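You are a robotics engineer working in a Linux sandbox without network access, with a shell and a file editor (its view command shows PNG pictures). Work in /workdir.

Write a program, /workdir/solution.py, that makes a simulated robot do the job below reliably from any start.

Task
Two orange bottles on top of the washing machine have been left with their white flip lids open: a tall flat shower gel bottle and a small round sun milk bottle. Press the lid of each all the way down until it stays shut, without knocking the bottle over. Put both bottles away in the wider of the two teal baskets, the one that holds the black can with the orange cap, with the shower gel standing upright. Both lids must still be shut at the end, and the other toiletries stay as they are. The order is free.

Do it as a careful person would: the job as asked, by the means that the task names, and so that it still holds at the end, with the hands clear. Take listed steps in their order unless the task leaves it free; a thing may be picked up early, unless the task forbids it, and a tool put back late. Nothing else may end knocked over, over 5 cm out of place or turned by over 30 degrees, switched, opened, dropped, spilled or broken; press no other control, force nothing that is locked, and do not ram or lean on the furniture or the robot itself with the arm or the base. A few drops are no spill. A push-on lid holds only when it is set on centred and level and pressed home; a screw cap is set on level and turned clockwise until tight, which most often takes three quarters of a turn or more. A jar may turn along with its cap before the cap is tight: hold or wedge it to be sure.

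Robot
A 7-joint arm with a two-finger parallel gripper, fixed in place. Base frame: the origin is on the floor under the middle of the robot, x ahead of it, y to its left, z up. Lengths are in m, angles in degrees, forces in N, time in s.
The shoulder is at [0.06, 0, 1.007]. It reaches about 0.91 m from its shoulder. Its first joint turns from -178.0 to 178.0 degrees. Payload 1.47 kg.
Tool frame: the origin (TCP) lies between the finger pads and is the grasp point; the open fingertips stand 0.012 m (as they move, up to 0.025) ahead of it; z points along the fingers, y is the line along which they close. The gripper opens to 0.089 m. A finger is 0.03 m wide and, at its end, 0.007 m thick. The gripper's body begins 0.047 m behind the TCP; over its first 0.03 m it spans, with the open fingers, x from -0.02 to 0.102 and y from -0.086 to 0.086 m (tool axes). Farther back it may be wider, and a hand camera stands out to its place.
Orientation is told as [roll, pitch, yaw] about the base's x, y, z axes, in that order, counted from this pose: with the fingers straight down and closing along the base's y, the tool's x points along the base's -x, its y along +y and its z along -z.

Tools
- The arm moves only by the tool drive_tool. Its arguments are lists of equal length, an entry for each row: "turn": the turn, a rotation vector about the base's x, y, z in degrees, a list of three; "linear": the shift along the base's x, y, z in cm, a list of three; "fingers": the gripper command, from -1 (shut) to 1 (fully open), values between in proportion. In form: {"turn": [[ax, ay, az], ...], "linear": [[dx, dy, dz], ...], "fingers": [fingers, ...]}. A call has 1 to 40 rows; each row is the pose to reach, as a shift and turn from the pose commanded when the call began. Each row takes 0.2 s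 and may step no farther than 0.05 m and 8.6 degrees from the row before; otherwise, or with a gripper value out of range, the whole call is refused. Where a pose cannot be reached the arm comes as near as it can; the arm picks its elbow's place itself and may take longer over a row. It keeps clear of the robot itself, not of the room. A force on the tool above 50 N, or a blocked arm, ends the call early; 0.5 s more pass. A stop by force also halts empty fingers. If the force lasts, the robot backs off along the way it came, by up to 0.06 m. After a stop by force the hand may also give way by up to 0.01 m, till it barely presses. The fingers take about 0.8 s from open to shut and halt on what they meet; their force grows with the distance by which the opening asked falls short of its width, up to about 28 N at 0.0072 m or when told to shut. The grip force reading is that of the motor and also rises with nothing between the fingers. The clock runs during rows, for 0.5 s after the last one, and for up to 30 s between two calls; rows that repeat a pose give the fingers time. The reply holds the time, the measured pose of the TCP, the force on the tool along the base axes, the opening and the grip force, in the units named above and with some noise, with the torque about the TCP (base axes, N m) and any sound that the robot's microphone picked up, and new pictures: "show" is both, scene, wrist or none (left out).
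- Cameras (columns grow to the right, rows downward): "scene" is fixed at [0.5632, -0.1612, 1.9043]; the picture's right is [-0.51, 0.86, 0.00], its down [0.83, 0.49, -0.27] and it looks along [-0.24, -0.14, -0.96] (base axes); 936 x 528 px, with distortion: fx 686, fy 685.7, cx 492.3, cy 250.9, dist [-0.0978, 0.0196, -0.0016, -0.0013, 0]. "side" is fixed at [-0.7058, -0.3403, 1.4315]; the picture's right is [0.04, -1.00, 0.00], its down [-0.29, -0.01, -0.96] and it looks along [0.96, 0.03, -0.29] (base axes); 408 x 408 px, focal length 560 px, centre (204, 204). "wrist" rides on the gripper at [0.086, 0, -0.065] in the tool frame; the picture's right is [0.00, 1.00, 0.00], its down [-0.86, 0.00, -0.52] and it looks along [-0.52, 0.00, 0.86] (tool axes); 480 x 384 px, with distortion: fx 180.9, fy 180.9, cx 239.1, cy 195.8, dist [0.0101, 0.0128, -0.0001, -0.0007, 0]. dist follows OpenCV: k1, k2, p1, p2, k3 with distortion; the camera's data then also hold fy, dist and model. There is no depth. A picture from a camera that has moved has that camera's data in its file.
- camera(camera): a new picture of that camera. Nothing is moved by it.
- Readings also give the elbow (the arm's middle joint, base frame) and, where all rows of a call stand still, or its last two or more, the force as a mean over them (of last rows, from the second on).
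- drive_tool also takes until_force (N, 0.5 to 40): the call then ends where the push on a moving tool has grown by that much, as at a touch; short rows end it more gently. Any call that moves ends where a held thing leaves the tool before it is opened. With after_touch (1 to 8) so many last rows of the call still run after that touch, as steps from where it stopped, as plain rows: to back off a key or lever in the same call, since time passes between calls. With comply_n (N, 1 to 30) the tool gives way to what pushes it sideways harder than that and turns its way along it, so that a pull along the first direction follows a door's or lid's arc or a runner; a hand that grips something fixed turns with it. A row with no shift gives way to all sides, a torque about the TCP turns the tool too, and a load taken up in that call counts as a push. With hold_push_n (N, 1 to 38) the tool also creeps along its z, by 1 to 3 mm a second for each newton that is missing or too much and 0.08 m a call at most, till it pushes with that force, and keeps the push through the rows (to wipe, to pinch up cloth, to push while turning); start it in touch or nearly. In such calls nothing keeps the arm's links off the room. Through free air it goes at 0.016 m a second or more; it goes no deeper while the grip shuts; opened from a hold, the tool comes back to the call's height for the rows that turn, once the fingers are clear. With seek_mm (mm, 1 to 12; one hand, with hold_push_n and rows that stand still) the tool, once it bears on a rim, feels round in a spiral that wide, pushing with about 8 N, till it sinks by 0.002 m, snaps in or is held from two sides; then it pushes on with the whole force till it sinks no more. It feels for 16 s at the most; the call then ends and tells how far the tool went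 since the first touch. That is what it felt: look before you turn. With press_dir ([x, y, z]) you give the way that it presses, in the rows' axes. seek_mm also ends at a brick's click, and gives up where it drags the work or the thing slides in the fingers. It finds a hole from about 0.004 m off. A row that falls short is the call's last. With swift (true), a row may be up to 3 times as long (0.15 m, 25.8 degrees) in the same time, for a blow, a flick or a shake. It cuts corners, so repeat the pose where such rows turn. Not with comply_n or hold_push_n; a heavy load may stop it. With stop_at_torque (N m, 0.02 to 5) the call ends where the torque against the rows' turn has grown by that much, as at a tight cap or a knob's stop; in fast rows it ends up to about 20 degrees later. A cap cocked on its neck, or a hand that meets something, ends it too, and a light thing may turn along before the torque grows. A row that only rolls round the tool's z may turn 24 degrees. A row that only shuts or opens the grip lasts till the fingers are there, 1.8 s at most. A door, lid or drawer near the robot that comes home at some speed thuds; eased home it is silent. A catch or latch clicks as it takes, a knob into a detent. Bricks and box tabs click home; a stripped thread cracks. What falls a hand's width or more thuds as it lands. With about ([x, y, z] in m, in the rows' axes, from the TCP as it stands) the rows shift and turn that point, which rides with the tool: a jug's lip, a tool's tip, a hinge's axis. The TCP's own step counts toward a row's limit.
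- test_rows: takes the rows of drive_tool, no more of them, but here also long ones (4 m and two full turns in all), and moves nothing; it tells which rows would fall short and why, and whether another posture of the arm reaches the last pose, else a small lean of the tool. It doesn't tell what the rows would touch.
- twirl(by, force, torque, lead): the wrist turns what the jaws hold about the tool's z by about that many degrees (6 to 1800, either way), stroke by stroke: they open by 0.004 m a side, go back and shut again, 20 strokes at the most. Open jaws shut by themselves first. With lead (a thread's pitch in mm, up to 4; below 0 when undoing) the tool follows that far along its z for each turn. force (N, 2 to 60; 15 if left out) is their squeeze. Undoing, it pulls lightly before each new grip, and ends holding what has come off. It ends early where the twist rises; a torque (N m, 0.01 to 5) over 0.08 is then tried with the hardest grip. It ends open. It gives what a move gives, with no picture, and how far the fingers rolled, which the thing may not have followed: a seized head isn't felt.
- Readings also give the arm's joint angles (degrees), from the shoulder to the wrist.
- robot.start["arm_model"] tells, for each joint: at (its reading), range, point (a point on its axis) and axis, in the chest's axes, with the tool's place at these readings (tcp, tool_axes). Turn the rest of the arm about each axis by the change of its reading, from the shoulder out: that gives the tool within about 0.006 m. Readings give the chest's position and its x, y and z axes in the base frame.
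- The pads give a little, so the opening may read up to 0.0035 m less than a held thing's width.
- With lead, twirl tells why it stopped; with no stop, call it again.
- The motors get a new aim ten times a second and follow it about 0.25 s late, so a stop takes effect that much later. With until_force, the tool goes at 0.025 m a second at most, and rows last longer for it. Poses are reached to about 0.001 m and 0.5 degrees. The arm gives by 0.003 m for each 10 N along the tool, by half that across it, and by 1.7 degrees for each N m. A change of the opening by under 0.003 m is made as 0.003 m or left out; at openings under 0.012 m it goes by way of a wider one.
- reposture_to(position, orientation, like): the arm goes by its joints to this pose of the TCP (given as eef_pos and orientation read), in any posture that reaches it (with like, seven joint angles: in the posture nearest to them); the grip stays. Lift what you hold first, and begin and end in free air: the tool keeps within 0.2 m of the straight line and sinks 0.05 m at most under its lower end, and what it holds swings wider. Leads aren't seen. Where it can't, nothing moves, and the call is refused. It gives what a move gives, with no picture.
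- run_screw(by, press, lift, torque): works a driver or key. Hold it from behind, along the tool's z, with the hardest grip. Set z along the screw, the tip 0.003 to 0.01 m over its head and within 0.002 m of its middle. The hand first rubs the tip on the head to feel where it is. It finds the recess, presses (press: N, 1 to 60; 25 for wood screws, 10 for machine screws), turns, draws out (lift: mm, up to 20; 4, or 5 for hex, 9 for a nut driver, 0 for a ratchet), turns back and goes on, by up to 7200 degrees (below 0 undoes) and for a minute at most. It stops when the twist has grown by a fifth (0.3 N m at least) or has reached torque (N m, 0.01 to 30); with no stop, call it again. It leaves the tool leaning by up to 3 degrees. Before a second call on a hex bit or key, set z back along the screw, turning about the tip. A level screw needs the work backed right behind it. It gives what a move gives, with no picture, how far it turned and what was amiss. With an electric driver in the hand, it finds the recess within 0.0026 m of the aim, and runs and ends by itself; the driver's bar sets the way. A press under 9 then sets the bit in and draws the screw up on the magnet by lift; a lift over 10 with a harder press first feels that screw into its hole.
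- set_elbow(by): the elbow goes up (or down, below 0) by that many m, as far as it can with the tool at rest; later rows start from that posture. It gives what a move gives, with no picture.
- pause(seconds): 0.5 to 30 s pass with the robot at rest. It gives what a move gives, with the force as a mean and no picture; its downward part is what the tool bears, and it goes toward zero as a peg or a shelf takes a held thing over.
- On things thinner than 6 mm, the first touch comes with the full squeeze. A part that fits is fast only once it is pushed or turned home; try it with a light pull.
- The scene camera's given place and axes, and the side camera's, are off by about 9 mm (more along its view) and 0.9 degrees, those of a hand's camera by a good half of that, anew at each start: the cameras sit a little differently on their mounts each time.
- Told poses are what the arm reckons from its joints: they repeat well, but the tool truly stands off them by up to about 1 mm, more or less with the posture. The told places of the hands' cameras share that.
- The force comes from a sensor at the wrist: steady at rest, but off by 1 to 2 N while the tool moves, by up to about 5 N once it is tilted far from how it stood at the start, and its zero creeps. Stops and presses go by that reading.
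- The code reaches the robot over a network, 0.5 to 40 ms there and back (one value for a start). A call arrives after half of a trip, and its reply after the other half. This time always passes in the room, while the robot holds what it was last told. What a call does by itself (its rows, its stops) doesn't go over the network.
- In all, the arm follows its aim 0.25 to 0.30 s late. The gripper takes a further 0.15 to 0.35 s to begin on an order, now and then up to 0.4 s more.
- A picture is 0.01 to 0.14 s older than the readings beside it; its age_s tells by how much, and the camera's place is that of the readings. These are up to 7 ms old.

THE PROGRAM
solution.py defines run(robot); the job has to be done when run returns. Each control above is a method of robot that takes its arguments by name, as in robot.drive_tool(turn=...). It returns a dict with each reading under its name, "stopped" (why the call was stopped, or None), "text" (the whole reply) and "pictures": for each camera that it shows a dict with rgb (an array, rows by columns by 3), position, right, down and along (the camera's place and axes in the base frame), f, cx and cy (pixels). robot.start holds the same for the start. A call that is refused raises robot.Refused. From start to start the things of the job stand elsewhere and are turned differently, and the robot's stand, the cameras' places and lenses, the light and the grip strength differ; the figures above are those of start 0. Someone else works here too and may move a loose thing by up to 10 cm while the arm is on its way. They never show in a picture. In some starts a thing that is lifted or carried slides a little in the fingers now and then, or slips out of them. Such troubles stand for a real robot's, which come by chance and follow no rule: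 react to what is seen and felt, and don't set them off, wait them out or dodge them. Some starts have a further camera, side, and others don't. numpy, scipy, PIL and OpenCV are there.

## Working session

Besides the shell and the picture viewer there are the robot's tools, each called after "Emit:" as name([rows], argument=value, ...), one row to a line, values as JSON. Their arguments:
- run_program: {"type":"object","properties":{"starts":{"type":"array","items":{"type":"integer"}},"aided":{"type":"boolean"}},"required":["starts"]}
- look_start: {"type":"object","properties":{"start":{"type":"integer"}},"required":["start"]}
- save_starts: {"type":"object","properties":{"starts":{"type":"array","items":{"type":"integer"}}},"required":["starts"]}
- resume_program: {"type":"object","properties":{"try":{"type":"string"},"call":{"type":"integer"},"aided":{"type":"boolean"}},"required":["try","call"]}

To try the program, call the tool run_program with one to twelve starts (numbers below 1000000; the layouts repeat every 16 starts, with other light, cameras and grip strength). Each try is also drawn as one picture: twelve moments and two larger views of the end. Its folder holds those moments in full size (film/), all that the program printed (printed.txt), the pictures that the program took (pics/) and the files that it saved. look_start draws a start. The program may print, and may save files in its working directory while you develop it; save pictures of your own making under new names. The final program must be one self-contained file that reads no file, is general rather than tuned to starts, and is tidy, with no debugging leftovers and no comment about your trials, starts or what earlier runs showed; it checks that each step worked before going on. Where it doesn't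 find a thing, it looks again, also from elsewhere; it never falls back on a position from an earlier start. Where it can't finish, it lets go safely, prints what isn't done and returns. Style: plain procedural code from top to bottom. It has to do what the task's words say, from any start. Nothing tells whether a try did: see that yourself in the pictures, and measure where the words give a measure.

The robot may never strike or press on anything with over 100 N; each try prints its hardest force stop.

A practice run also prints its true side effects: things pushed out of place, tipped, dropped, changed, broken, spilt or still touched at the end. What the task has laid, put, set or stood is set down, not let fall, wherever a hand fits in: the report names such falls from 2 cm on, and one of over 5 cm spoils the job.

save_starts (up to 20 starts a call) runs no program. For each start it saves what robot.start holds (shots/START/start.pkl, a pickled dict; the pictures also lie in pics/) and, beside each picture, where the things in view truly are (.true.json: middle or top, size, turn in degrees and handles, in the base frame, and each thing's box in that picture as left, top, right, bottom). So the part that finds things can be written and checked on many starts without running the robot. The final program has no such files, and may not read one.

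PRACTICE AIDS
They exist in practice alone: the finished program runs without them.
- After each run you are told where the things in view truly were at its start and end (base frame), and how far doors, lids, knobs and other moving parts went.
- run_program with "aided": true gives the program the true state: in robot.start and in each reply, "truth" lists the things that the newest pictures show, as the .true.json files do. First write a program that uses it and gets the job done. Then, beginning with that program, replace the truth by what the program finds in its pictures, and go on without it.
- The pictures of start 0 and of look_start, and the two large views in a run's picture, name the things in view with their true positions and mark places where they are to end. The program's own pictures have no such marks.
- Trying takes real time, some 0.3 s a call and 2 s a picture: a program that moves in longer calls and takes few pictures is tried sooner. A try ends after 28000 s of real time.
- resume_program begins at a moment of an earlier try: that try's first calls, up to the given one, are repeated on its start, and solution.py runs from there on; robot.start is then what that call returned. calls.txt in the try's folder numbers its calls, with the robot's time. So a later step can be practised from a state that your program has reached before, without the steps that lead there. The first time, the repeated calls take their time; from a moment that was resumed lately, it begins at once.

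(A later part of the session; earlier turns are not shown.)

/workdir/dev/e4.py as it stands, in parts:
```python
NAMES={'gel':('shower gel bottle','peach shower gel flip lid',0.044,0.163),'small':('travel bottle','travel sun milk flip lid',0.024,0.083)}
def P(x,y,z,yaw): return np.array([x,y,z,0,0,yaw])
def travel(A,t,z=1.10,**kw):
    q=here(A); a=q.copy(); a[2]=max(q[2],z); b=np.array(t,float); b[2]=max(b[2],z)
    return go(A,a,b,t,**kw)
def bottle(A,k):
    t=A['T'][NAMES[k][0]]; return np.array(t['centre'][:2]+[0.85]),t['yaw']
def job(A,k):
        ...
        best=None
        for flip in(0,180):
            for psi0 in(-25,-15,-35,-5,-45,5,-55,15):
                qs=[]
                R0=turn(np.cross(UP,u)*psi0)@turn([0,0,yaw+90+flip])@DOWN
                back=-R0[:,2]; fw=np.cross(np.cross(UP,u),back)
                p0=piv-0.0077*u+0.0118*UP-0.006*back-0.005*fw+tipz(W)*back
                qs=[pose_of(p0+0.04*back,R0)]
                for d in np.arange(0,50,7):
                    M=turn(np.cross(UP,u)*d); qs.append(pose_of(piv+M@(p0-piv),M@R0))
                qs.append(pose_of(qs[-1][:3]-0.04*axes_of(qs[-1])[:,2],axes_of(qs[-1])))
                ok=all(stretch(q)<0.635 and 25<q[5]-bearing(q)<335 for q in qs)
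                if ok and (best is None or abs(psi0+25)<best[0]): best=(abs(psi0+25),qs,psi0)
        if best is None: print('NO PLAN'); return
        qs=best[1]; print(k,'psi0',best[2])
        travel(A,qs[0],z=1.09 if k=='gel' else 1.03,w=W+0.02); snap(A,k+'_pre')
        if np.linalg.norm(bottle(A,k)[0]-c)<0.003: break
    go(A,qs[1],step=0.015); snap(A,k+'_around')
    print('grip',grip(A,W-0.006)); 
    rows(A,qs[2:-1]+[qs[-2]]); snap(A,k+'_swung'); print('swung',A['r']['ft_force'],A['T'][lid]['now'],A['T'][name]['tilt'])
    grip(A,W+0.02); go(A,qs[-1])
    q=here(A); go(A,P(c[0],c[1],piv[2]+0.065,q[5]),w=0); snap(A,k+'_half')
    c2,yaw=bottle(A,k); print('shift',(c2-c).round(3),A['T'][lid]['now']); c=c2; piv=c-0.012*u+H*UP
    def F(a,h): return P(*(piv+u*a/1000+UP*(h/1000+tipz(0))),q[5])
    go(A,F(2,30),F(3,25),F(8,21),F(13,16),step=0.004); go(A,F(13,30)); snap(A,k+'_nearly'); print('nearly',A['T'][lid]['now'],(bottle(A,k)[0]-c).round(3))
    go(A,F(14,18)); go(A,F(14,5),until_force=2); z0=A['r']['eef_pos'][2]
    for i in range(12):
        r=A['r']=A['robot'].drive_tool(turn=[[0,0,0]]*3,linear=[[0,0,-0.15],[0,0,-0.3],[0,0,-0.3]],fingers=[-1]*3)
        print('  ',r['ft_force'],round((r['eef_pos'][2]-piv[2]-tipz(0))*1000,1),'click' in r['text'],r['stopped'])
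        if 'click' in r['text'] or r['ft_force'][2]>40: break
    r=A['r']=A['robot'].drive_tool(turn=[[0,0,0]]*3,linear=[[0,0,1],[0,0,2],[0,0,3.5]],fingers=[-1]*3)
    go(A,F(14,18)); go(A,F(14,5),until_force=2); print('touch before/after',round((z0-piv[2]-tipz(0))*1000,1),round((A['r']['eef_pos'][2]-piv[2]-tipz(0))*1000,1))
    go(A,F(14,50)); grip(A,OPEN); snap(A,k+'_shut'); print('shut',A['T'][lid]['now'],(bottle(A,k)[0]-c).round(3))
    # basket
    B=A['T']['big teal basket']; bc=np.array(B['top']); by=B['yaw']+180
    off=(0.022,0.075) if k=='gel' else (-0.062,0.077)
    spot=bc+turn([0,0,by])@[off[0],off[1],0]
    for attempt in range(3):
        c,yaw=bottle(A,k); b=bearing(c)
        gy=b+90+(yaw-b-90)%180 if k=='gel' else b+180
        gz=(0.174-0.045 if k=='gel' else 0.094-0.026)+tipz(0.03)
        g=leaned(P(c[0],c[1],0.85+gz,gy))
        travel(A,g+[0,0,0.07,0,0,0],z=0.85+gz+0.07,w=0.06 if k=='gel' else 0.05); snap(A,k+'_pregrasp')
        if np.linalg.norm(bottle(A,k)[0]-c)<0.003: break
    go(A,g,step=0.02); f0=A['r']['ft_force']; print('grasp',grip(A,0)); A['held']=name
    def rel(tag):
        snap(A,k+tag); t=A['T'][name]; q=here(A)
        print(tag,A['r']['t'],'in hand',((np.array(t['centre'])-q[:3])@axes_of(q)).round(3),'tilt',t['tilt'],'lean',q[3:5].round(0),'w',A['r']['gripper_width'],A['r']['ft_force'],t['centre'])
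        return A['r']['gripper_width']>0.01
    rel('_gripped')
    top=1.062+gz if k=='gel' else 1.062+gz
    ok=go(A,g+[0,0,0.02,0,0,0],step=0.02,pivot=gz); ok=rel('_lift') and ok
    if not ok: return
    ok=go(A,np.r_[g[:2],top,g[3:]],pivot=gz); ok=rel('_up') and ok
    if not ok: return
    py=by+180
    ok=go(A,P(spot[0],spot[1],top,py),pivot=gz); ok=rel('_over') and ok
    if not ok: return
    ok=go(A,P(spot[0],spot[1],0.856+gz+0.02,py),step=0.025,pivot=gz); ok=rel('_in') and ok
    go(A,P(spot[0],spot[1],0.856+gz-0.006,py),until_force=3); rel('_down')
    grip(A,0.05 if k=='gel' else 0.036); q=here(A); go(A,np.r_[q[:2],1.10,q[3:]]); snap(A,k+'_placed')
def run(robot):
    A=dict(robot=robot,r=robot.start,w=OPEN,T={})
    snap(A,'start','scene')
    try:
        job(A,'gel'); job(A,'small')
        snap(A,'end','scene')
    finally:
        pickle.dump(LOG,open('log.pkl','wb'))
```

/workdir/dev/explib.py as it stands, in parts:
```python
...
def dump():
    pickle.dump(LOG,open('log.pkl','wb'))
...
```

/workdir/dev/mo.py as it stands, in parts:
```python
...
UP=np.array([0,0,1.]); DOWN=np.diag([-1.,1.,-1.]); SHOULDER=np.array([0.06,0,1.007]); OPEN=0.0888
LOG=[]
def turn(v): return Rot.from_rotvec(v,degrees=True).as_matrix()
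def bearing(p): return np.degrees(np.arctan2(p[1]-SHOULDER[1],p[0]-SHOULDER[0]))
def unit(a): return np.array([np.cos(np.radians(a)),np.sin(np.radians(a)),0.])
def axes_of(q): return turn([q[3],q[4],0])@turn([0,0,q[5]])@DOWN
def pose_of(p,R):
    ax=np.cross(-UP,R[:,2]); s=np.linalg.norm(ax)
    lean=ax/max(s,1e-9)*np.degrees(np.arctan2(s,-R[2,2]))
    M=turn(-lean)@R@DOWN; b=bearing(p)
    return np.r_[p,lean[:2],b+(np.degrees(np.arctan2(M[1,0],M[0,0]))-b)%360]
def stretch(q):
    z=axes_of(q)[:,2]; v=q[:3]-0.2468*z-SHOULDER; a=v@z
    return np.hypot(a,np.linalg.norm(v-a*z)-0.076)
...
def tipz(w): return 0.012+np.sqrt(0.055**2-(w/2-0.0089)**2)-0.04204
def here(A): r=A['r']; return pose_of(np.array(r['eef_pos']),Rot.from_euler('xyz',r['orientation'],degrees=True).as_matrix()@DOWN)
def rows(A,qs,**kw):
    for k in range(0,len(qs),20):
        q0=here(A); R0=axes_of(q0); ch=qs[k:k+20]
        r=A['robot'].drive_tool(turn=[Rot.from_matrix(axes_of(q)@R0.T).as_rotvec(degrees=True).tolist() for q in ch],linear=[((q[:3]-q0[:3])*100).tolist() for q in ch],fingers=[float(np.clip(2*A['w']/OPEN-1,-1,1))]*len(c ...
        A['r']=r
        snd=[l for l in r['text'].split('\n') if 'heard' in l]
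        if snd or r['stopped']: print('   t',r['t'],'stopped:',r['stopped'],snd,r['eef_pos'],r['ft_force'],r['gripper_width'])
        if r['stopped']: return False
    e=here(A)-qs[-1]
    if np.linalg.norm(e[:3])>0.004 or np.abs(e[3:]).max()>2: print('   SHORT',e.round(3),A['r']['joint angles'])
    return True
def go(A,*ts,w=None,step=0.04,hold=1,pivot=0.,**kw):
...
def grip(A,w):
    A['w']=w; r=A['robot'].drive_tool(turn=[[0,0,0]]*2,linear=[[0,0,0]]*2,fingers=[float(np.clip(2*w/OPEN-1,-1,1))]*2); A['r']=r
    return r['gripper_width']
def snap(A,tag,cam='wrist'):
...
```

View /workdir/runs/006_start1/film.png

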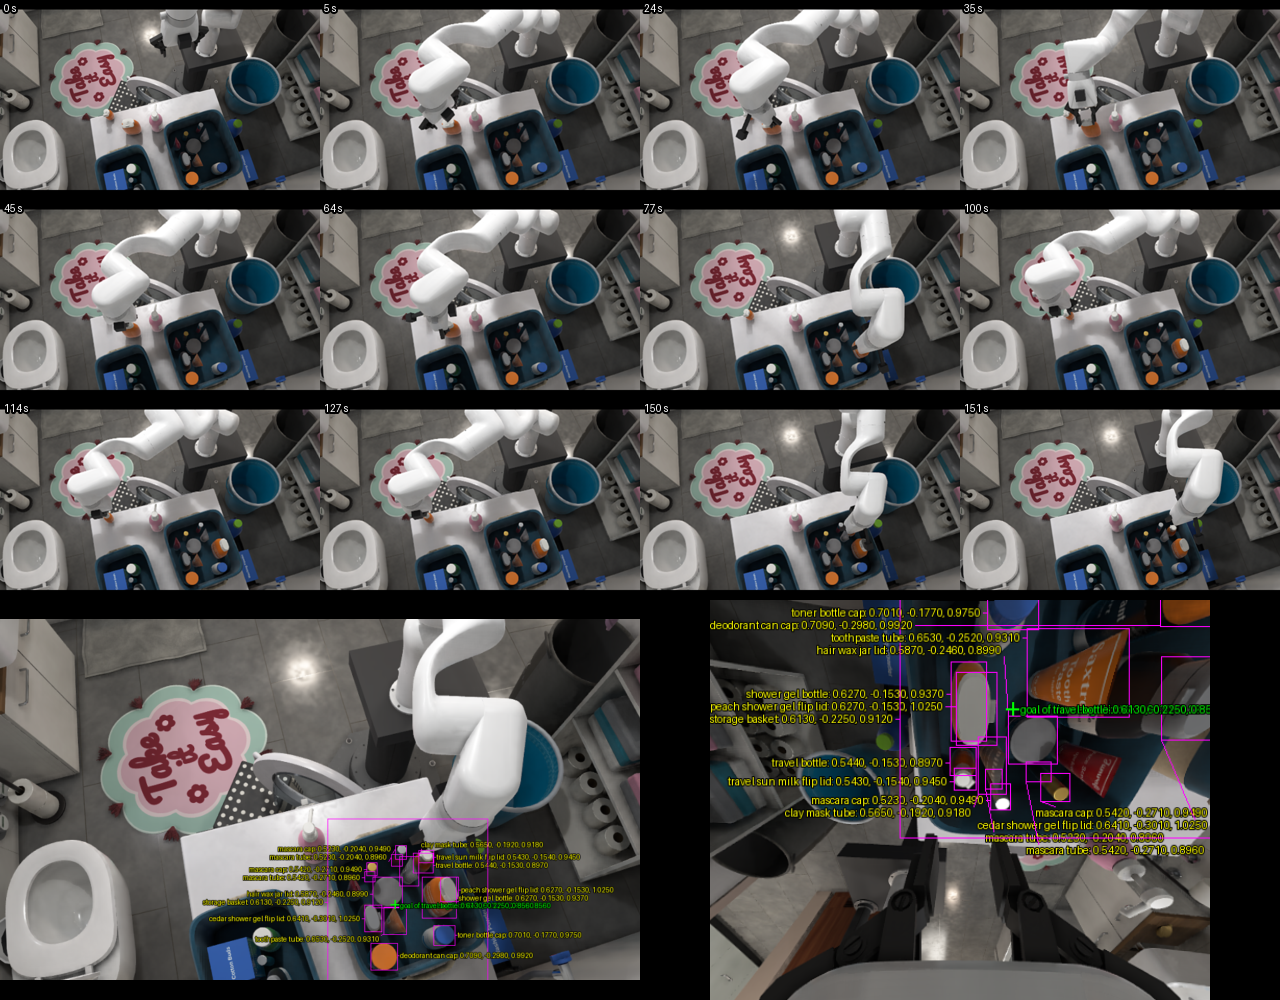

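```bash
cd /workdir/dev && python3 - <<'E'
s=open('e4.py').read()
head=s[:s.index('def job')]
open('e5.py','w').write(head+'''
def swing(A,k,dstep,pre,sink):
    name,lid,W,H=NAMES[k]
    c,yaw=bottle(A,k); ax=unit(yaw); u=np.cross(ax,UP); piv=c-0.012*u+H*UP
    th=A['T'][lid]['now']; side=np.cross(UP,u)
    best=None
    for flip in(0,180):
        for psi0 in(-25,-15,-35,-5,-45,5,-55,15):
            R0=turn(side*psi0)@turn([0,0,yaw+90+flip])@DOWN
            back=-R0[:,2]; fw=np.cross(side,back)
            p0=piv+turn(side*(100-th))@(-0.0077*u+0.0118*UP)-0.006*back-0.005*fw+tipz(W)*back
            qs=[pose_of(p0+0.04*back,R0)]
            for d in np.arange(0,49.1,dstep):
                M=turn(side*d); qs.append(pose_of(piv+M@(p0-piv)-UP*(pre+sink*d/49)*(d>0),M@R0))
            qs.append(pose_of(qs[-1][:3]-0.04*axes_of(qs[-1])[:,2],axes_of(qs[-1])))
            ok=all(stretch(q)<0.635 and 25<q[5]-bearing(q)<335 for q in qs)
            if ok and (best is None or abs(psi0+25)<best[0]): best=(abs(psi0+25),qs,psi0)
    qs=best[1]
    travel(A,qs[0],z=1.09,w=W+0.02); go(A,qs[1],step=0.015); grip(A,W-0.006); f0=np.array(A['r']['ft_force'])
    if pre: rows(A,[qs[1]-[0,0,pre,0,0,0]]*2)
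    f1=np.array(A['r']['ft_force'])
    q0=here(A); R0=axes_of(q0); ch=qs[2:-1]; base=qs[1]-[0,0,pre,0,0,0]
    A['r']=A['robot'].drive_tool(turn=[Rot.from_matrix(axes_of(q)@axes_of(base).T).as_rotvec(degrees=True).tolist() for q in ch],linear=[((q[:3]-base[:3])*100).tolist() for q in ch],fingers=[2*A['w']/OPEN-1]*len(ch))
    snap(A,k+'_swung'); f2=np.array(A['r']['ft_force']); tilt=A['T'][name]['tilt']
    grip(A,W+0.02); f3=np.array(A['r']['ft_force']); snap(A,k+'_rel')
    d=bottle(A,k)[0]-c
    print(k,'psi0',best[2],'step',dstep,'pre',pre,sink,'| lid',th,A['T'][lid]['now'],'tilt',tilt,'shift u,ax',round(d@u*1000),round(d@ax*1000),'F',(f1-f0).round(1),(f2-f3).round(1))
    # swing back
    grip(A,W-0.006); q=here(A); R=axes_of(q); piv=bottle(A,k)[0]-0.012*u+H*UP
    rows(A,[pose_of(piv+turn(-side*d)@(q[:3]-piv),turn(-side*d)@R) for d in np.linspace(0,100-A['T'][lid]['now'],15)[1:]])
    grip(A,W+0.02); q=here(A); go(A,pose_of(q[:3]-0.05*axes_of(q)[:,2],axes_of(q))); snap(A,k+'_back')
def run(robot):
    A=dict(robot=robot,r=robot.start,w=OPEN,T={})
    snap(A,'start','scene')
    for k in ('gel','small'):
        for v in ((1.4,0,0),(3.5,0.002,0),(1.4,0.002,0),(1.4,0.001,0.002),(7,0.003,0)): swing(A,k,*v)
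''')
E
cat mo.py e5.py > ../solution.py
```

```text
(no output)
```

Emit:
run_program(starts=[4], aided=true)

```text
start 4: the program ran to its end; ended at 227 s after 130 calls; force stops 0; side effects: none; picture: runs/007_start4/film.png
truly, at the start (base frame, m): peach shower gel flip lid middle [0.395, -0.364, 1.024], turned to 100.0 degrees (shut 0.0, open 150.0); travel sun milk flip lid middle [0.356, -0.52, 0.944], turned to 100.0 degrees (shut 0.0, open 150.0); shower gel bottle middle [0.376, -0.361, 0.931], turned -97.0 degrees; big teal basket top [0.616, -0.175, 0.856], turned -176.0 degrees; travel bottle middle [0.373, -0.51, 0.891], turned 121.0 degrees; rose body lotion pump middle [0.453, -0.32, 1.037], slid to -0.0 (shut 0.0, open 0.012)
truly, at the end (base frame, m): peach shower gel flip lid middle [0.404, -0.361, 1.024], turned to 100.4 degrees (shut 0.0, open 150.0); travel sun milk flip lid middle [0.347, -0.524, 0.944], turned to 100.1 degrees (shut 0.0, open 150.0); shower gel bottle middle [0.384, -0.358, 0.931], turned -97.0 degrees; big teal basket top [0.616, -0.175, 0.856], turned -176.0 degrees; travel bottle middle [0.364, -0.514, 0.891], turned 121.0 degrees; washer start button middle [0.32, -0.565, 0.753], slid to -0.0 (shut 0.0, open 0.003); extra rinse button middle [0.321, -0.505, 0.753], slid to -0.0 (shut 0.0, open 0.003); rose body lotion pump middle [0.453, -0.32, 1.037], slid to -0.0 (shut 0.0, open 0.012); washer power button middle [0.321, -0.45, 0.753], slid to -0.0 (shut 0.0, open 0.003); lotion bottle middle [0.459, -0.322, 0.929], turned -110.0 degrees; toner bottle cap middle [0.623, -0.453, 0.975], turned 162.0 degrees; programme dial middle [0.319, -0.315, 0.78], turned to 0.0 degrees (shut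 0.0, open 315.0); toner bottle middle [0.623, -0.453, 0.919], turned 162.0 degrees; cotton bud box middle [0.653, -0.518, 0.921], turned -179.0 degrees; mascara cap middle [0.662, -0.464, 0.949], turned -169.0 degrees; mascara tube middle [0.662, -0.464, 0.896], turned -169.0 degrees
truly, parts that move: peach shower gel flip lid turns from 0 (shut) to 150 (open) degrees: 100 at the start, 50.5 to 101.4 on the way, 100.4 at the end; travel sun milk flip lid turns from 0 (shut) to 150 (open) degrees: 100 at the start, 51 to 101 on the way, 100.1 at the end; rose body lotion pump slides from 0 (shut) to 12 (open) mm: -0 at the start, -0 to -0 on the way, -0 at the end; cedar shower gel flip lid turns from 0 (shut) to 150 (open) degrees: -0 at the start, -0 to -0 on the way, -0 at the end; programme dial turns from 0 (shut) to 315 (open) degrees: 0 at the start, 0 to 0 on the way, 0 at the end; washer power button slides from 0 (shut) to 3 (open) mm: -0 at the start, -0 to -0 on the way, -0 at the end; extra rinse button slides from 0 (shut) to 3 (open) mm: -0 at the start, -0 to -0 on the way, -0 at the end; washer start button slides from 0 (shut) to 3 (open) mm: -0 at the start, -0 to -0 on the way, -0 at the end
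gel psi0 -25 step 1.4 pre 0 0 | lid 100.0 51.5 tilt 0 shift u,ax 0 -1 F [0. 0. 0.] [-0.3 -0.3  4.3]
gel psi0 -25 step 3.5 pre 0.002 0 | lid 100.5 52.1 tilt 0 shift u,ax 0 -1 F [ 0.2 -0.2  3.4] [ 1.4 -0.4  6.9]
gel psi0 -25 step 1.4 pre 0.002 0 | lid 100.3 51.1 tilt 0 shift u,ax 0 0 F [ 0.2 -0.3  3.6] [-0.2 -0.8  4.3]
gel psi0 -25 step 1.4 pre 0.001 0.002 | lid 100.5 50.8 tilt 0 shift u,ax 0 0 F [ 0.5 -0.7  2.4] [-0.5  0.5  6.4]
gel psi0 -25 step 7 pre 0.003 0 | lid 100.7 57.6 tilt 0 shift u,ax 0 -1 F [ 0.  -1.8  7.1] [ 1.6 -0.6  6.9]
   SHORT [-0.     0.001 -0.004  0.     0.    -0.   ] [-61.3, 26.8, 32.9, 64.2, -22.1, 109.0, 153.8]
small psi0 -25 step 1.4 pre 0 0 | lid 100.0 56.0 tilt 5 shift u,ax -7 0 F [0. 0. 0.] [-0.5 -0.7  2.3]
small psi0 -25 step 3.5 pre 0.002 0 | lid 100.0 51.6 tilt 0 shift u,ax -1 0 F [ 0.2 -0.2  2.5] [-0.9 -0.5  1.9]
small psi0 -25 step 1.4 pre 0.002 0 | lid 100.3 52.1 tilt 1 shift u,ax -3 -1 F [-0.2  1.   3.2] [-1.  -0.6  1.7]
small psi0 -25 step 1.4 pre 0.001 0.002 | lid 100.6 51.6 tilt 0 shift u,ax 0 0 F [-0.1  0.   2. ] [-0.3 -0.4  3.5]
small psi0 -25 step 7 pre 0.003 0 | lid 100.5 51.2 tilt 0 shift u,ax -1 0 F [-1.6  0.   5.2] [-1.  -0.7  3.2]
```

```bash
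cd /workdir/dev && python3 - <<'E'
s=open('e4.py').read()
s=s.replace("for d in np.arange(0,50,7):","for d in np.arange(0,50,3.5):")
s=s.replace("    rows(A,qs[2:-1]+[qs[-2]]);","    rows(A,[qs[1]-[0,0,0.002,0,0,0]]*3+[q-[0,0,0.002+0.0001*i,0,0,0] for i,q in enumerate(qs[2:-1])]);")
s=s.replace("py=by+180","py=by+180 if k=='gel' else bearing(spot)+30")
s=s.replace("def run(robot):","def run(robot):\n    import sys; sys.stdout=open('out.txt','w',buffering=1)")
s=s.replace("        pickle.dump(LOG","        sys.stdout=sys.__stdout__; pickle.dump(LOG")
s=s.replace("        print('  ',r['ft_force']","        0 and print('  ',r['ft_force']").replace("r['ft_force'][2]>40: break","r['ft_force'][2]>40: print('press',r['ft_force'],'click' in r['text']); break")
s=s.replace("    B=A['T']","    for d in ((-0.02,0,40),(0.03,0.04,90),(0,0.06,140),(0.0,0.05,220),(0.0,-0.02,300)) if k=='gel' else ((-0.03,0.06,40),(-0.03,0.06,140)):\n        bc=np.array(A['T']['big teal basket']['top']); travel(A,P(bc[0]+d[0],bc[1]+d[1],1.11,bearing(bc)+d[2]),z=1.11); snap(A,k+'_basket')\n    B=A['T']")
s=s.replace("travel(A,g+[0,0,0.07,0,0,0],z=0.85+gz+0.07,","travel(A,g+[0,0,0.07,0,0,0],z=1.10,")
open('e4.py','w').write(s)
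s=open('mo.py').read()
s=s.replace("'stopped:',r['stopped'],","'stopped:',(r['stopped'] or '')[:70],")
open('mo.py','w').write(s)
E
cat mo.py e4.py > ../solution.py
```

```text
(no output)
```

Emit:
run_program(starts=[0,2,3,4,5,6,7,8,9,10,11,12], aided=true)

```text
start 0: the program ran to its end; ended at 189 s after 135 calls; force stops 0; side effects: none; picture: runs/008_start0/film.png
truly, at the start (base frame, m): peach shower gel flip lid middle [0.388, -0.472, 1.024], turned to 100.0 degrees (shut 0.0, open 150.0); travel sun milk flip lid middle [0.315, -0.55, 0.944], turned to 100.0 degrees (shut 0.0, open 150.0); shower gel bottle middle [0.401, -0.457, 0.931], turned 139.0 degrees; big teal basket top [0.601, -0.225, 0.856], turned -176.0 degrees; travel bottle middle [0.318, -0.53, 0.891], turned 171.0 degrees; rose body lotion pump middle [0.438, -0.37, 1.037], slid to -0.0 (shut 0.0, open 0.012); lotion bottle middle [0.444, -0.372, 0.929], turned -110.0 degrees; programme dial middle [0.269, -0.365, 0.78], turned to 0.0 degrees (shut 0.0, open 315.0); mascara cap middle [0.53, -0.271, 0.949], turned -175.0 degrees; mascara cap middle [0.511, -0.204, 0.949], turned -177.0 degrees
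truly, at the end (base frame, m): peach shower gel flip lid middle [0.615, -0.149, 1.025], turned to 0.1 degrees (shut 0.0, open 150.0); travel sun milk flip lid middle [0.538, -0.153, 0.945], turned to 0.1 degrees (shut 0.0, open 150.0); shower gel bottle middle [0.615, -0.149, 0.937], turned -177.0 degrees; big teal basket top [0.601, -0.225, 0.856], turned -176.0 degrees; travel bottle middle [0.537, -0.152, 0.897], turned 82.0 degrees; mascara cap middle [0.511, -0.204, 0.949], turned -177.0 degrees; mascara cap middle [0.53, -0.27, 0.949], turned -175.0 degrees; cedar shower gel flip lid middle [0.628, -0.301, 1.025], turned to -0.0 degrees (shut 0.0, open 150.0); clay mask tube middle [0.552, -0.192, 0.918], turned -178.0 degrees; toner bottle cap middle [0.689, -0.177, 0.975], turned 121.0 degrees; mascara tube middle [0.511, -0.204, 0.896], turned -177.0 degrees; hair wax jar lid middle [0.575, -0.246, 0.899], turned 116.0 degrees; storage basket middle [0.601, -0.225, 0.912], turned -176.0 degrees; toothpaste tube middle [0.641, -0.252, 0.931], turned -170.0 degrees; mascara tube middle [0.53, -0.27, 0.896], turned -175.0 degrees; deodorant can cap middle [0.697, -0.298, 0.992], turned 160.0 degrees
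truly, parts that move: peach shower gel flip lid turns from 0 (shut) to 150 (open) degrees: 100 at the start, -0 to 100.9 on the way, 0.1 at the end; travel sun milk flip lid turns from 0 (shut) to 150 (open) degrees: 100 at the start, -0 to 100 on the way, 0.1 at the end; rose body lotion pump slides from 0 (shut) to 12 (open) mm: -0 at the start, -0 to -0 on the way, -0 at the end; programme dial turns from 0 (shut) to 315 (open) degrees: 0 at the start, 0 to 0 on the way, 0 at the end; cedar shower gel flip lid turns from 0 (shut) to 150 (open) degrees: -0 at the start, -0 to -0 on the way, -0 at the end; cedar shower gel flip lid turns from 0 (shut) to 150 (open) degrees: -0 at the start, -0 to -0 on the way, -0 at the end; cedar shower gel flip lid turns from 0 (shut) to 150 (open) degrees: -0 at the start, -0 to -0 on the way, -0 at the end; extra rinse button slides from 0 (shut) to 3 (open) mm: -0 at the start, -0 to -0 on the way, -0 at the end

start 2: the program crashed; ended at 102 s after 78 calls; force stops 0; side effects: none; picture: runs/008_start2/film.png
truly, at the start (base frame, m): peach shower gel flip lid middle [0.34, -0.407, 1.024], turned to 100.0 degrees (shut 0.0, open 150.0); travel sun milk flip lid middle [0.333, -0.515, 0.944], turned to 100.0 degrees (shut 0.0, open 150.0); shower gel bottle middle [0.36, -0.405, 0.931], turned 97.0 degrees; big teal basket top [0.586, -0.125, 0.856], turned -176.0 degrees; travel bottle middle [0.32, -0.5, 0.891], turned -139.0 degrees; rose body lotion pump middle [0.423, -0.27, 1.037], slid to -0.0 (shut 0.0, open 0.012); mascara cap middle [0.496, -0.104, 0.949], turned -177.0 degrees; mascara cap middle [0.515, -0.171, 0.949], turned -175.0 degrees; cedar shower gel flip lid middle [0.614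, -0.201, 1.025], turned to -0.0 degrees (shut 0.0, open 150.0); lotion bottle middle [0.429, -0.272, 0.929], turned -110.0 degrees; mascara tube middle [0.496, -0.104, 0.896], turned -177.0 degrees; clay mask tube middle [0.538, -0.092, 0.918], turned 180.0 degrees; mascara tube middle [0.515, -0.171, 0.896], turned -175.0 degrees; face scrub tube middle [0.541, -0.212, 0.918], turned -176.0 degrees; hair wax jar lid middle [0.56, -0.146, 0.899], turned 117.0 degrees; toner bottle cap middle [0.674, -0.077, 0.975], turned 121.0 degrees
truly, at the end (base frame, m): peach shower gel flip lid middle [0.601, -0.044, 1.025], turned to 0.0 degrees (shut 0.0, open 150.0); travel sun milk flip lid middle [0.333, -0.515, 0.944], turned to 100.0 degrees (shut 0.0, open 150.0); shower gel bottle middle [0.601, -0.044, 0.937], turned -176.0 degrees; big teal basket top [0.586, -0.125, 0.856], turned -176.0 degrees; travel bottle middle [0.32, -0.5, 0.891], turned -139.0 degrees; rose body lotion pump middle [0.42, -0.268, 1.037], slid to -0.0 (shut 0.0, open 0.012); lotion bottle middle [0.425, -0.271, 0.929], turned -119.0 degrees; toner bottle cap middle [0.593, -0.403, 0.975], turned 162.0 degrees; toner bottle middle [0.593, -0.403, 0.919], turned 162.0 degrees; mascara cap middle [0.632, -0.414, 0.949], turned -169.0 degrees; cotton bud box middle [0.623, -0.468, 0.921], turned -179.0 degrees; cedar shower gel flip lid middle [0.686, -0.394, 1.025], turned to -0.0 degrees (shut 0.0, open 150.0); mascara tube middle [0.632, -0.414, 0.896], turned -169.0 degrees; mascara cap middle [0.515, -0.171, 0.949], turned -175.0 degrees; face scrub tube middle [0.541, -0.212, 0.918], turned -176.0 degrees; volume conditioner flip lid middle [0.704, -0.474, 1.03], turned to -0.0 degrees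 (shut 0.0, open 150.0)
truly, parts that move: peach shower gel flip lid turns from 0 (shut) to 150 (open) degrees: 100 at the start, 0 to 100 on the way, 0 at the end; travel sun milk flip lid turns from 0 (shut) to 150 (open) degrees: 100 at the start, 100 to 100 on the way, 100 at the end; rose body lotion pump slides from 0 (shut) to 12 (open) mm: -0 at the start, -0 to -0 on the way, -0 at the end; cedar shower gel flip lid turns from 0 (shut) to 150 (open) degrees: -0 at the start, -0 to -0 on the way, -0 at the end; cedar shower gel flip lid turns from 0 (shut) to 150 (open) degrees: -0 at the start, -0 to -0 on the way, -0 at the end; cedar shower gel flip lid turns from 0 (shut) to 150 (open) degrees: -0 at the start, -0 to -0 on the way, -0 at the end; washer power button slides from 0 (shut) to 3 (open) mm: -0 at the start, -0 to -0 on the way, -0 at the end; extra rinse button slides from 0 (shut) to 3 (open) mm: -0 at the start, -0 to -0 on the way, -0 at the end
Traceback (most recent call last):
  File "solution.py", line 148, in run
    job(A,'gel'); job(A,'small')
                  ~~~^^^^^^^^^^^
  File "solution.py", line 77, in job
    travel(A,P(c[0],c[1],1.10 if k=='gel' else 1.03,b+a),z=1.10 if k=='gel' or a==300 else 1.03,w=OPEN); snap(A,k+'_orbit')
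    ~~~~~~^^^^^^^^^^^^^^^^^^^^^^^^^^^^^^^^^^^^^^^^^^^^^^^^^^^^^^^^^^^^^^^^^^^^^^^^^^^^^^^^^^^^^^^^^^^^^
  File "solution.py", line 69, in travel
    return go(A,a,b,t,**kw)
  File "solution.py", line 48, in go
    return rows(A,qs+[qs[-1]]*hold,**kw)
  File "solution.py", line 29, in rows
    r=A['robot'].drive_tool(turn=[Rot.from_matrix(axes_of(q)@R0.T).as_rotvec(degrees=True).tolist() for q in ch],linear=[((q[:3]-q0[:3])*100).tolist() for q in ch],fingers=[float(np.clip(2*A['w']/OPEN-1,-1,1))]*len(ch),**kw)
Refused: row 1 steps farther than a row can; nothing moved

start 3: the program ran to its end; ended at 196 s after 144 calls; force stops 0; side effects: none; picture: runs/008_start3/film.png
truly, at the start (base frame, m): peach shower gel flip lid middle [0.336, -0.439, 1.024], turned to 100.0 degrees (shut 0.0, open 150.0); travel sun milk flip lid middle [0.317, -0.503, 0.944], turned to 100.0 degrees (shut 0.0, open 150.0); shower gel bottle middle [0.356, -0.44, 0.931], turned 87.0 degrees; big teal basket top [0.52, -0.166, 0.856], turned -176.0 degrees; travel bottle middle [0.323, -0.522, 0.891], turned 17.0 degrees; rose body lotion pump middle [0.357, -0.311, 1.037], slid to -0.0 (shut 0.0, open 0.012); cedar shower gel flip lid middle [0.548, -0.242, 1.025], turned to -0.0 degrees (shut 0.0, open 150.0); mascara cap middle [0.43, -0.145, 0.949], turned -177.0 degrees; mascara cap middle [0.449, -0.212, 0.949], turned -175.0 degrees; lotion bottle middle [0.363, -0.313, 0.929], turned -110.0 degrees; clay mask tube middle [0.472, -0.133, 0.918], turned 180.0 degrees; face scrub tube middle [0.475, -0.253, 0.918], turned -176.0 degrees; mascara tube middle [0.43, -0.145, 0.896], turned -177.0 degrees; mascara tube middle [0.449, -0.212, 0.896],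 turned -175.0 degrees; deodorant can cap middle [0.616, -0.239, 0.992], turned 160.0 degrees; hair wax jar lid middle [0.494, -0.187, 0.899], turned 117.0 degrees
truly, at the end (base frame, m): peach shower gel flip lid middle [0.536, -0.088, 1.025], turned to -0.0 degrees (shut 0.0, open 150.0); travel sun milk flip lid middle [0.452, -0.093, 0.945], turned to -0.0 degrees (shut 0.0, open 150.0); shower gel bottle middle [0.536, -0.089, 0.937], turned -176.0 degrees; big teal basket top [0.52, -0.166, 0.856], turned -176.0 degrees; travel bottle middle [0.452, -0.093, 0.897], turned -84.0 degrees; mascara cap middle [0.43, -0.144, 0.949], turned -177.0 degrees; mascara cap middle [0.449, -0.211, 0.949], turned -175.0 degrees; cedar shower gel flip lid middle [0.547, -0.242, 1.025], turned to -0.0 degrees (shut 0.0, open 150.0); clay mask tube middle [0.471, -0.133, 0.919], turned -179.0 degrees; toner bottle cap middle [0.608, -0.118, 0.975], turned 121.0 degrees; mascara tube middle [0.43, -0.144, 0.896], turned -177.0 degrees; hair wax jar lid middle [0.494, -0.186, 0.899], turned 116.0 degrees; storage basket middle [0.52, -0.166, 0.912], turned -176.0 degrees; toothpaste tube middle [0.56, -0.193, 0.931], turned -170.0 degrees; mascara tube middle [0.449, -0.211, 0.896], turned -175.0 degrees; deodorant can cap middle [0.615, -0.239, 0.992], turned 160.0 degrees
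truly, parts that move: peach shower gel flip lid turns from 0 (shut) to 150 (open) degrees: 100 at the start, -0 to 100.1 on the way, -0 at the end; travel sun milk flip lid turns from 0 (shut) to 150 (open) degrees: 100 at the start, -0 to 100 on the way, -0 at the end; rose body lotion pump slides from 0 (shut) to 12 (open) mm: -0 at the start, -0 to -0 on the way, -0 at the end; cedar shower gel flip lid turns from 0 (shut) to 150 (open) degrees: -0 at the start, -0 to -0 on the way, -0 at the end; cedar shower gel flip lid turns from 0 (shut) to 150 (open) degrees: -0 at the start, -0 to -0 on the way, -0 at the end; cedar shower gel flip lid turns from 0 (shut) to 150 (open) degrees: -0 at the start, -0 to -0 on the way, -0 at the end; programme dial turns from 0 (shut) to 315 (open) degrees: 0 at the start, 0 to 0 on the way, 0 at the end; volume conditioner flip lid turns from 0 (shut) to 150 (open) degrees: -0 at the start, -0 to -0 on the way, -0 at the end

start 4: the program ran to its end; ended at 192 s after 132 calls; force stops 0; side effects: none; picture: runs/008_start4/film.png
truly, at the start (base frame, m): peach shower gel flip lid middle [0.395, -0.364, 1.024], turned to 100.0 degrees (shut 0.0, open 150.0); travel sun milk flip lid middle [0.356, -0.52, 0.944], turned to 100.0 degrees (shut 0.0, open 150.0); shower gel bottle middle [0.376, -0.361, 0.931], turned -97.0 degrees; big teal basket top [0.616, -0.175, 0.856], turned -176.0 degrees; travel bottle middle [0.373, -0.51, 0.891], turned 121.0 degrees; rose body lotion pump middle [0.453, -0.32, 1.037], slid to -0.0 (shut 0.0, open 0.012)
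truly, at the end (base frame, m): peach shower gel flip lid middle [0.632, -0.097, 1.025], turned to 0.0 degrees (shut 0.0, open 150.0); travel sun milk flip lid middle [0.548, -0.103, 0.945], turned to 0.1 degrees (shut 0.0, open 150.0); shower gel bottle middle [0.632, -0.096, 0.937], turned 3.0 degrees; travel bottle middle [0.547, -0.103, 0.897], turned 18.0 degrees; mascara cap middle [0.526, -0.153, 0.949], turned -177.0 degrees; mascara cap middle [0.545, -0.22, 0.949], turned -175.0 degrees; cedar shower gel flip lid middle [0.643, -0.251, 1.025], turned to -0.0 degrees (shut 0.0, open 150.0); clay mask tube middle [0.567, -0.142, 0.918], turned -179.0 degrees; toner bottle cap middle [0.704, -0.127, 0.975], turned 121.0 degrees; mascara tube middle [0.526, -0.153, 0.896], turned -177.0 degrees; hair wax jar lid middle [0.59, -0.195, 0.899], turned 116.0 degrees; storage basket middle [0.616, -0.174, 0.912], turned -176.0 degrees; toothpaste tube middle [0.656, -0.202, 0.931], turned -170.0 degrees; mascara tube middle [0.545, -0.22, 0.896], turned -175.0 degrees; deodorant can cap middle [0.711, -0.248, 0.992], turned 160.0 degrees; shower gel bottle middle [0.643, -0.251, 0.937], turned -179.0 degrees
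truly, parts that move: peach shower gel flip lid turns from 0 (shut) to 150 (open) degrees: 100 at the start, -0 to 100.8 on the way, 0 at the end; travel sun milk flip lid turns from 0 (shut) to 150 (open) degrees: 100 at the start, -0 to 100 on the way, 0.1 at the end; rose body lotion pump slides from 0 (shut) to 12 (open) mm: -0 at the start, -0 to -0 on the way, -0 at the end; cedar shower gel flip lid turns from 0 (shut) to 150 (open) degrees: -0 at the start, -0 to -0 on the way, -0 at the end; programme dial turns from 0 (shut) to 315 (open) degrees: 0 at the start, 0 to 0 on the way, 0 at the end; washer power button slides from 0 (shut) to 3 (open) mm: -0 at the start, -0 to -0 on the way, -0 at the end; cedar shower gel flip lid turns from 0 (shut) to 150 (open) degrees: -0 at the start, -0 to -0 on the way, -0 at the end; cedar shower gel flip lid turns from 0 (shut) to 150 (open) degrees: -0 at the start, -0 to -0 on the way, -0 at the end

start 5: the program ran to its end; ended at 176 s after 130 calls; force stops 0; side effects: none; picture: runs/008_start5/film.png
truly, at the start (base frame, m): peach shower gel flip lid middle [0.318, -0.497, 1.024], turned to 100.0 degrees (shut 0.0, open 150.0); travel sun milk flip lid middle [0.399, -0.589, 0.944], turned to 100.0 degrees (shut 0.0, open 150.0); shower gel bottle middle [0.32, -0.478, 0.931], turned 174.0 degrees; big teal basket top [0.558, -0.225, 0.856], turned -176.0 degrees; travel bottle middle [0.411, -0.605, 0.891], turned 37.0 degrees; rose body lotion pump middle [0.395, -0.37, 1.037], slid to -0.0 (shut 0.0, open 0.012); mascara cap middle [0.468, -0.204, 0.949], turned -177.0 degrees; mascara cap middle [0.487, -0.271, 0.949], turned -175.0 degrees; cedar shower gel flip lid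 middle [0.586, -0.301, 1.025], turned to -0.0 degrees (shut 0.0, open 150.0); mascara tube middle [0.468, -0.204, 0.896], turned -177.0 degrees; clay mask tube middle [0.51, -0.192, 0.918], turned 180.0 degrees; mascara tube middle [0.487, -0.271, 0.896], turned -175.0 degrees; lotion bottle middle [0.401, -0.372, 0.929], turned -110.0 degrees; hair wax jar lid middle [0.532, -0.246, 0.899], turned 117.0 degrees; toner bottle cap middle [0.646, -0.177, 0.975], turned 121.0 degrees; face scrub tube middle [0.513, -0.311, 0.918], turned -176.0 degrees
truly, at the end (base frame, m): peach shower gel flip lid middle [0.572, -0.142, 1.025], turned to 0.0 degrees (shut 0.0, open 150.0); travel sun milk flip lid middle [0.428, -0.69, 0.862], turned to 8.5 degrees (shut 0.0, open 150.0); shower gel bottle middle [0.572, -0.143, 0.937], turned -176.0 degrees; big teal basket top [0.558, -0.225, 0.856], turned -176.0 degrees; travel bottle middle [0.42, -0.641, 0.867], turned 3.0 degrees; rose body lotion pump middle [0.395, -0.37, 1.037], slid to -0.0 (shut 0.0, open 0.012); toner bottle cap middle [0.565, -0.503, 0.975], turned 162.0 degrees; lotion bottle middle [0.401, -0.372, 0.929], turned -110.0 degrees; cedar shower gel flip lid middle [0.658, -0.493, 1.025], turned to -0.0 degrees (shut 0.0, open 150.0); mascara cap middle [0.604, -0.514, 0.949], turned -169.0 degrees; toner bottle middle [0.565, -0.503, 0.919], turned 162.0 degrees; cedar shower gel flip lid middle [0.586, -0.301, 1.025], turned to -0.0 degrees (shut 0.0, open 150.0); volume conditioner flip lid middle [0.676, -0.574, 1.03], turned to -0.0 degrees (shut 0.0, open 150.0); cotton bud box middle [0.596, -0.567, 0.921], turned -179.0 degrees; mascara cap middle [0.487, -0.271, 0.949], turned -175.0 degrees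; mascara tube middle [0.604, -0.514, 0.896], turned -169.0 degrees
truly, parts that move: peach shower gel flip lid turns from 0 (shut) to 150 (open) degrees: 100 at the start, -0 to 100.1 on the way, 0 at the end; travel sun milk flip lid turns from 0 (shut) to 150 (open) degrees: 100 at the start, 6 to 100.4 on the way, 8.5 at the end; rose body lotion pump slides from 0 (shut) to 12 (open) mm: -0 at the start, -0 to -0 on the way, -0 at the end; cedar shower gel flip lid turns from 0 (shut) to 150 (open) degrees: -0 at the start, -0 to -0 on the way, -0 at the end; programme dial turns from 0 (shut) to 315 (open) degrees: 0 at the start, 0 to 0 on the way, 0 at the end; cedar shower gel flip lid turns from 0 (shut) to 150 (open) degrees: -0 at the start, -0 to -0 on the way, -0 at the end; cedar shower gel flip lid turns from 0 (shut) to 150 (open) degrees: -0 at the start, -0 to -0 on the way, -0 at the end; volume conditioner flip lid turns from 0 (shut) to 150 (open) degrees: -0 at the start, -0 to -0 on the way, -0 at the end

start 6: the program ran to its end; ended at 183 s after 136 calls; force stops 0; side effects: none; picture: runs/008_start6/film.png
truly, at the start (base frame, m): peach shower gel flip lid middle [0.34, -0.397, 1.024], turned to 100.0 degrees (shut 0.0, open 150.0); travel sun milk flip lid middle [0.334, -0.468, 0.944], turned to 100.0 degrees (shut 0.0, open 150.0); shower gel bottle middle [0.359, -0.4, 0.931], turned 83.0 degrees; big teal basket top [0.52, -0.165, 0.856], turned -176.0 degrees; travel bottle middle [0.333, -0.488, 0.891], turned -4.0 degrees; rose body lotion pump middle [0.357, -0.31, 1.037], slid to -0.0 (shut 0.0, open 0.012); lotion bottle middle [0.363, -0.312, 0.929], turned -110.0 degrees
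truly, at the end (base frame, m): peach shower gel flip lid middle [0.536, -0.087, 1.025], turned to 0.0 degrees (shut 0.0, open 150.0); travel sun milk flip lid middle [0.451, -0.092, 0.945], turned to 0.1 degrees (shut 0.0, open 150.0); shower gel bottle middle [0.536, -0.087, 0.937], turned -176.0 degrees; big teal basket top [0.52, -0.165, 0.856], turned -176.0 degrees; travel bottle middle [0.452, -0.092, 0.897], turned -95.0 degrees; mascara cap middle [0.43, -0.143, 0.949], turned -177.0 degrees; mascara cap middle [0.449, -0.21, 0.949], turned -175.0 degrees; cedar shower gel flip lid middle [0.547, -0.241, 1.025], turned to -0.0 degrees (shut 0.0, open 150.0); clay mask tube middle [0.471, -0.132, 0.918], turned -178.0 degrees; toner bottle cap middle [0.608, -0.117, 0.975], turned 121.0 degrees; mascara tube middle [0.43, -0.143, 0.896], turned -177.0 degrees; hair wax jar lid middle [0.494, -0.185, 0.899], turned 116.0 degrees; storage basket middle [0.52, -0.165, 0.912], turned -176.0 degrees; toothpaste tube middle [0.56, -0.192, 0.931], turned -170.0 degrees; mascara tube middle [0.449, -0.21, 0.896], turned -175.0 degrees; deodorant can cap middle [0.616, -0.238, 0.992], turned 160.0 degrees
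truly, parts that move: peach shower gel flip lid turns from 0 (shut) to 150 (open) degrees: 100 at the start, -0 to 100 on the way, 0 at the end; travel sun milk flip lid turns from 0 (shut) to 150 (open) degrees: 100 at the start, 0 to 100 on the way, 0.1 at the end; rose body lotion pump slides from 0 (shut) to 12 (open) mm: -0 at the start, -0 to -0 on the way, -0 at the end; cedar shower gel flip lid turns from 0 (shut) to 150 (open) degrees: -0 at the start, -0 to -0 on the way, -0 at the end; cedar shower gel flip lid turns from 0 (shut) to 150 (open) degrees: -0 at the start, -0 to -0 on the way, -0 at the end; cedar shower gel flip lid turns from 0 (shut) to 150 (open) degrees: -0 at the start, -0 to -0 on the way, -0 at the end; volume conditioner flip lid turns from 0 (shut) to 150 (open) degrees: -0 at the start, -0 to -0 on the way, -0 at the end; washer start button slides from 0 (shut) to 3 (open) mm: -0 at the start, -0 to -0 on the way, -0 at the end

start 7: the program ran to its end; ended at 183 s after 134 calls; force stops 0; side effects: none; picture: runs/008_start7/film.png
truly, at the start (base frame, m): peach shower gel flip lid middle [0.315, -0.463, 1.024], turned to 100.0 degrees (shut 0.0, open 150.0); travel sun milk flip lid middle [0.327, -0.53, 0.944], turned to 100.0 degrees (shut 0.0, open 150.0); shower gel bottle middle [0.331, -0.451, 0.931], turned 127.0 degrees; big teal basket top [0.554, -0.175, 0.856], turned -176.0 degrees; travel bottle middle [0.335, -0.548, 0.891], turned 22.0 degrees; rose body lotion pump middle [0.391, -0.32, 1.037], slid to -0.0 (shut 0.0, open 0.012); lotion bottle middle [0.397, -0.322, 0.929], turned -110.0 degrees
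truly, at the end (base frame, m): peach shower gel flip lid middle [0.568, -0.092, 1.025], turned to 0.0 degrees (shut 0.0, open 150.0); travel sun milk flip lid middle [0.488, -0.103, 0.945], turned to -0.0 degrees (shut 0.0, open 150.0); shower gel bottle middle [0.568, -0.092, 0.937], turned -176.0 degrees; big teal basket top [0.554, -0.175, 0.856], turned -176.0 degrees; travel bottle middle [0.489, -0.102, 0.897], turned -81.0 degrees; mascara cap middle [0.464, -0.154, 0.949], turned -177.0 degrees; mascara cap middle [0.483, -0.221, 0.949], turned -175.0 degrees; cedar shower gel flip lid middle [0.582, -0.251, 1.025], turned to -0.0 degrees (shut 0.0, open 150.0); clay mask tube middle [0.505, -0.142, 0.918], turned -178.0 degrees; toner bottle cap middle [0.642, -0.127, 0.975], turned 121.0 degrees; mascara tube middle [0.464, -0.154, 0.896], turned -177.0 degrees; hair wax jar lid middle [0.528, -0.196, 0.899], turned 117.0 degrees; storage basket middle [0.554, -0.175, 0.912], turned -176.0 degrees; toothpaste tube middle [0.594, -0.202, 0.931], turned -170.0 degrees; mascara tube middle [0.483, -0.221, 0.896], turned -175.0 degrees; deodorant can cap middle [0.65, -0.248, 0.992], turned 160.0 degrees
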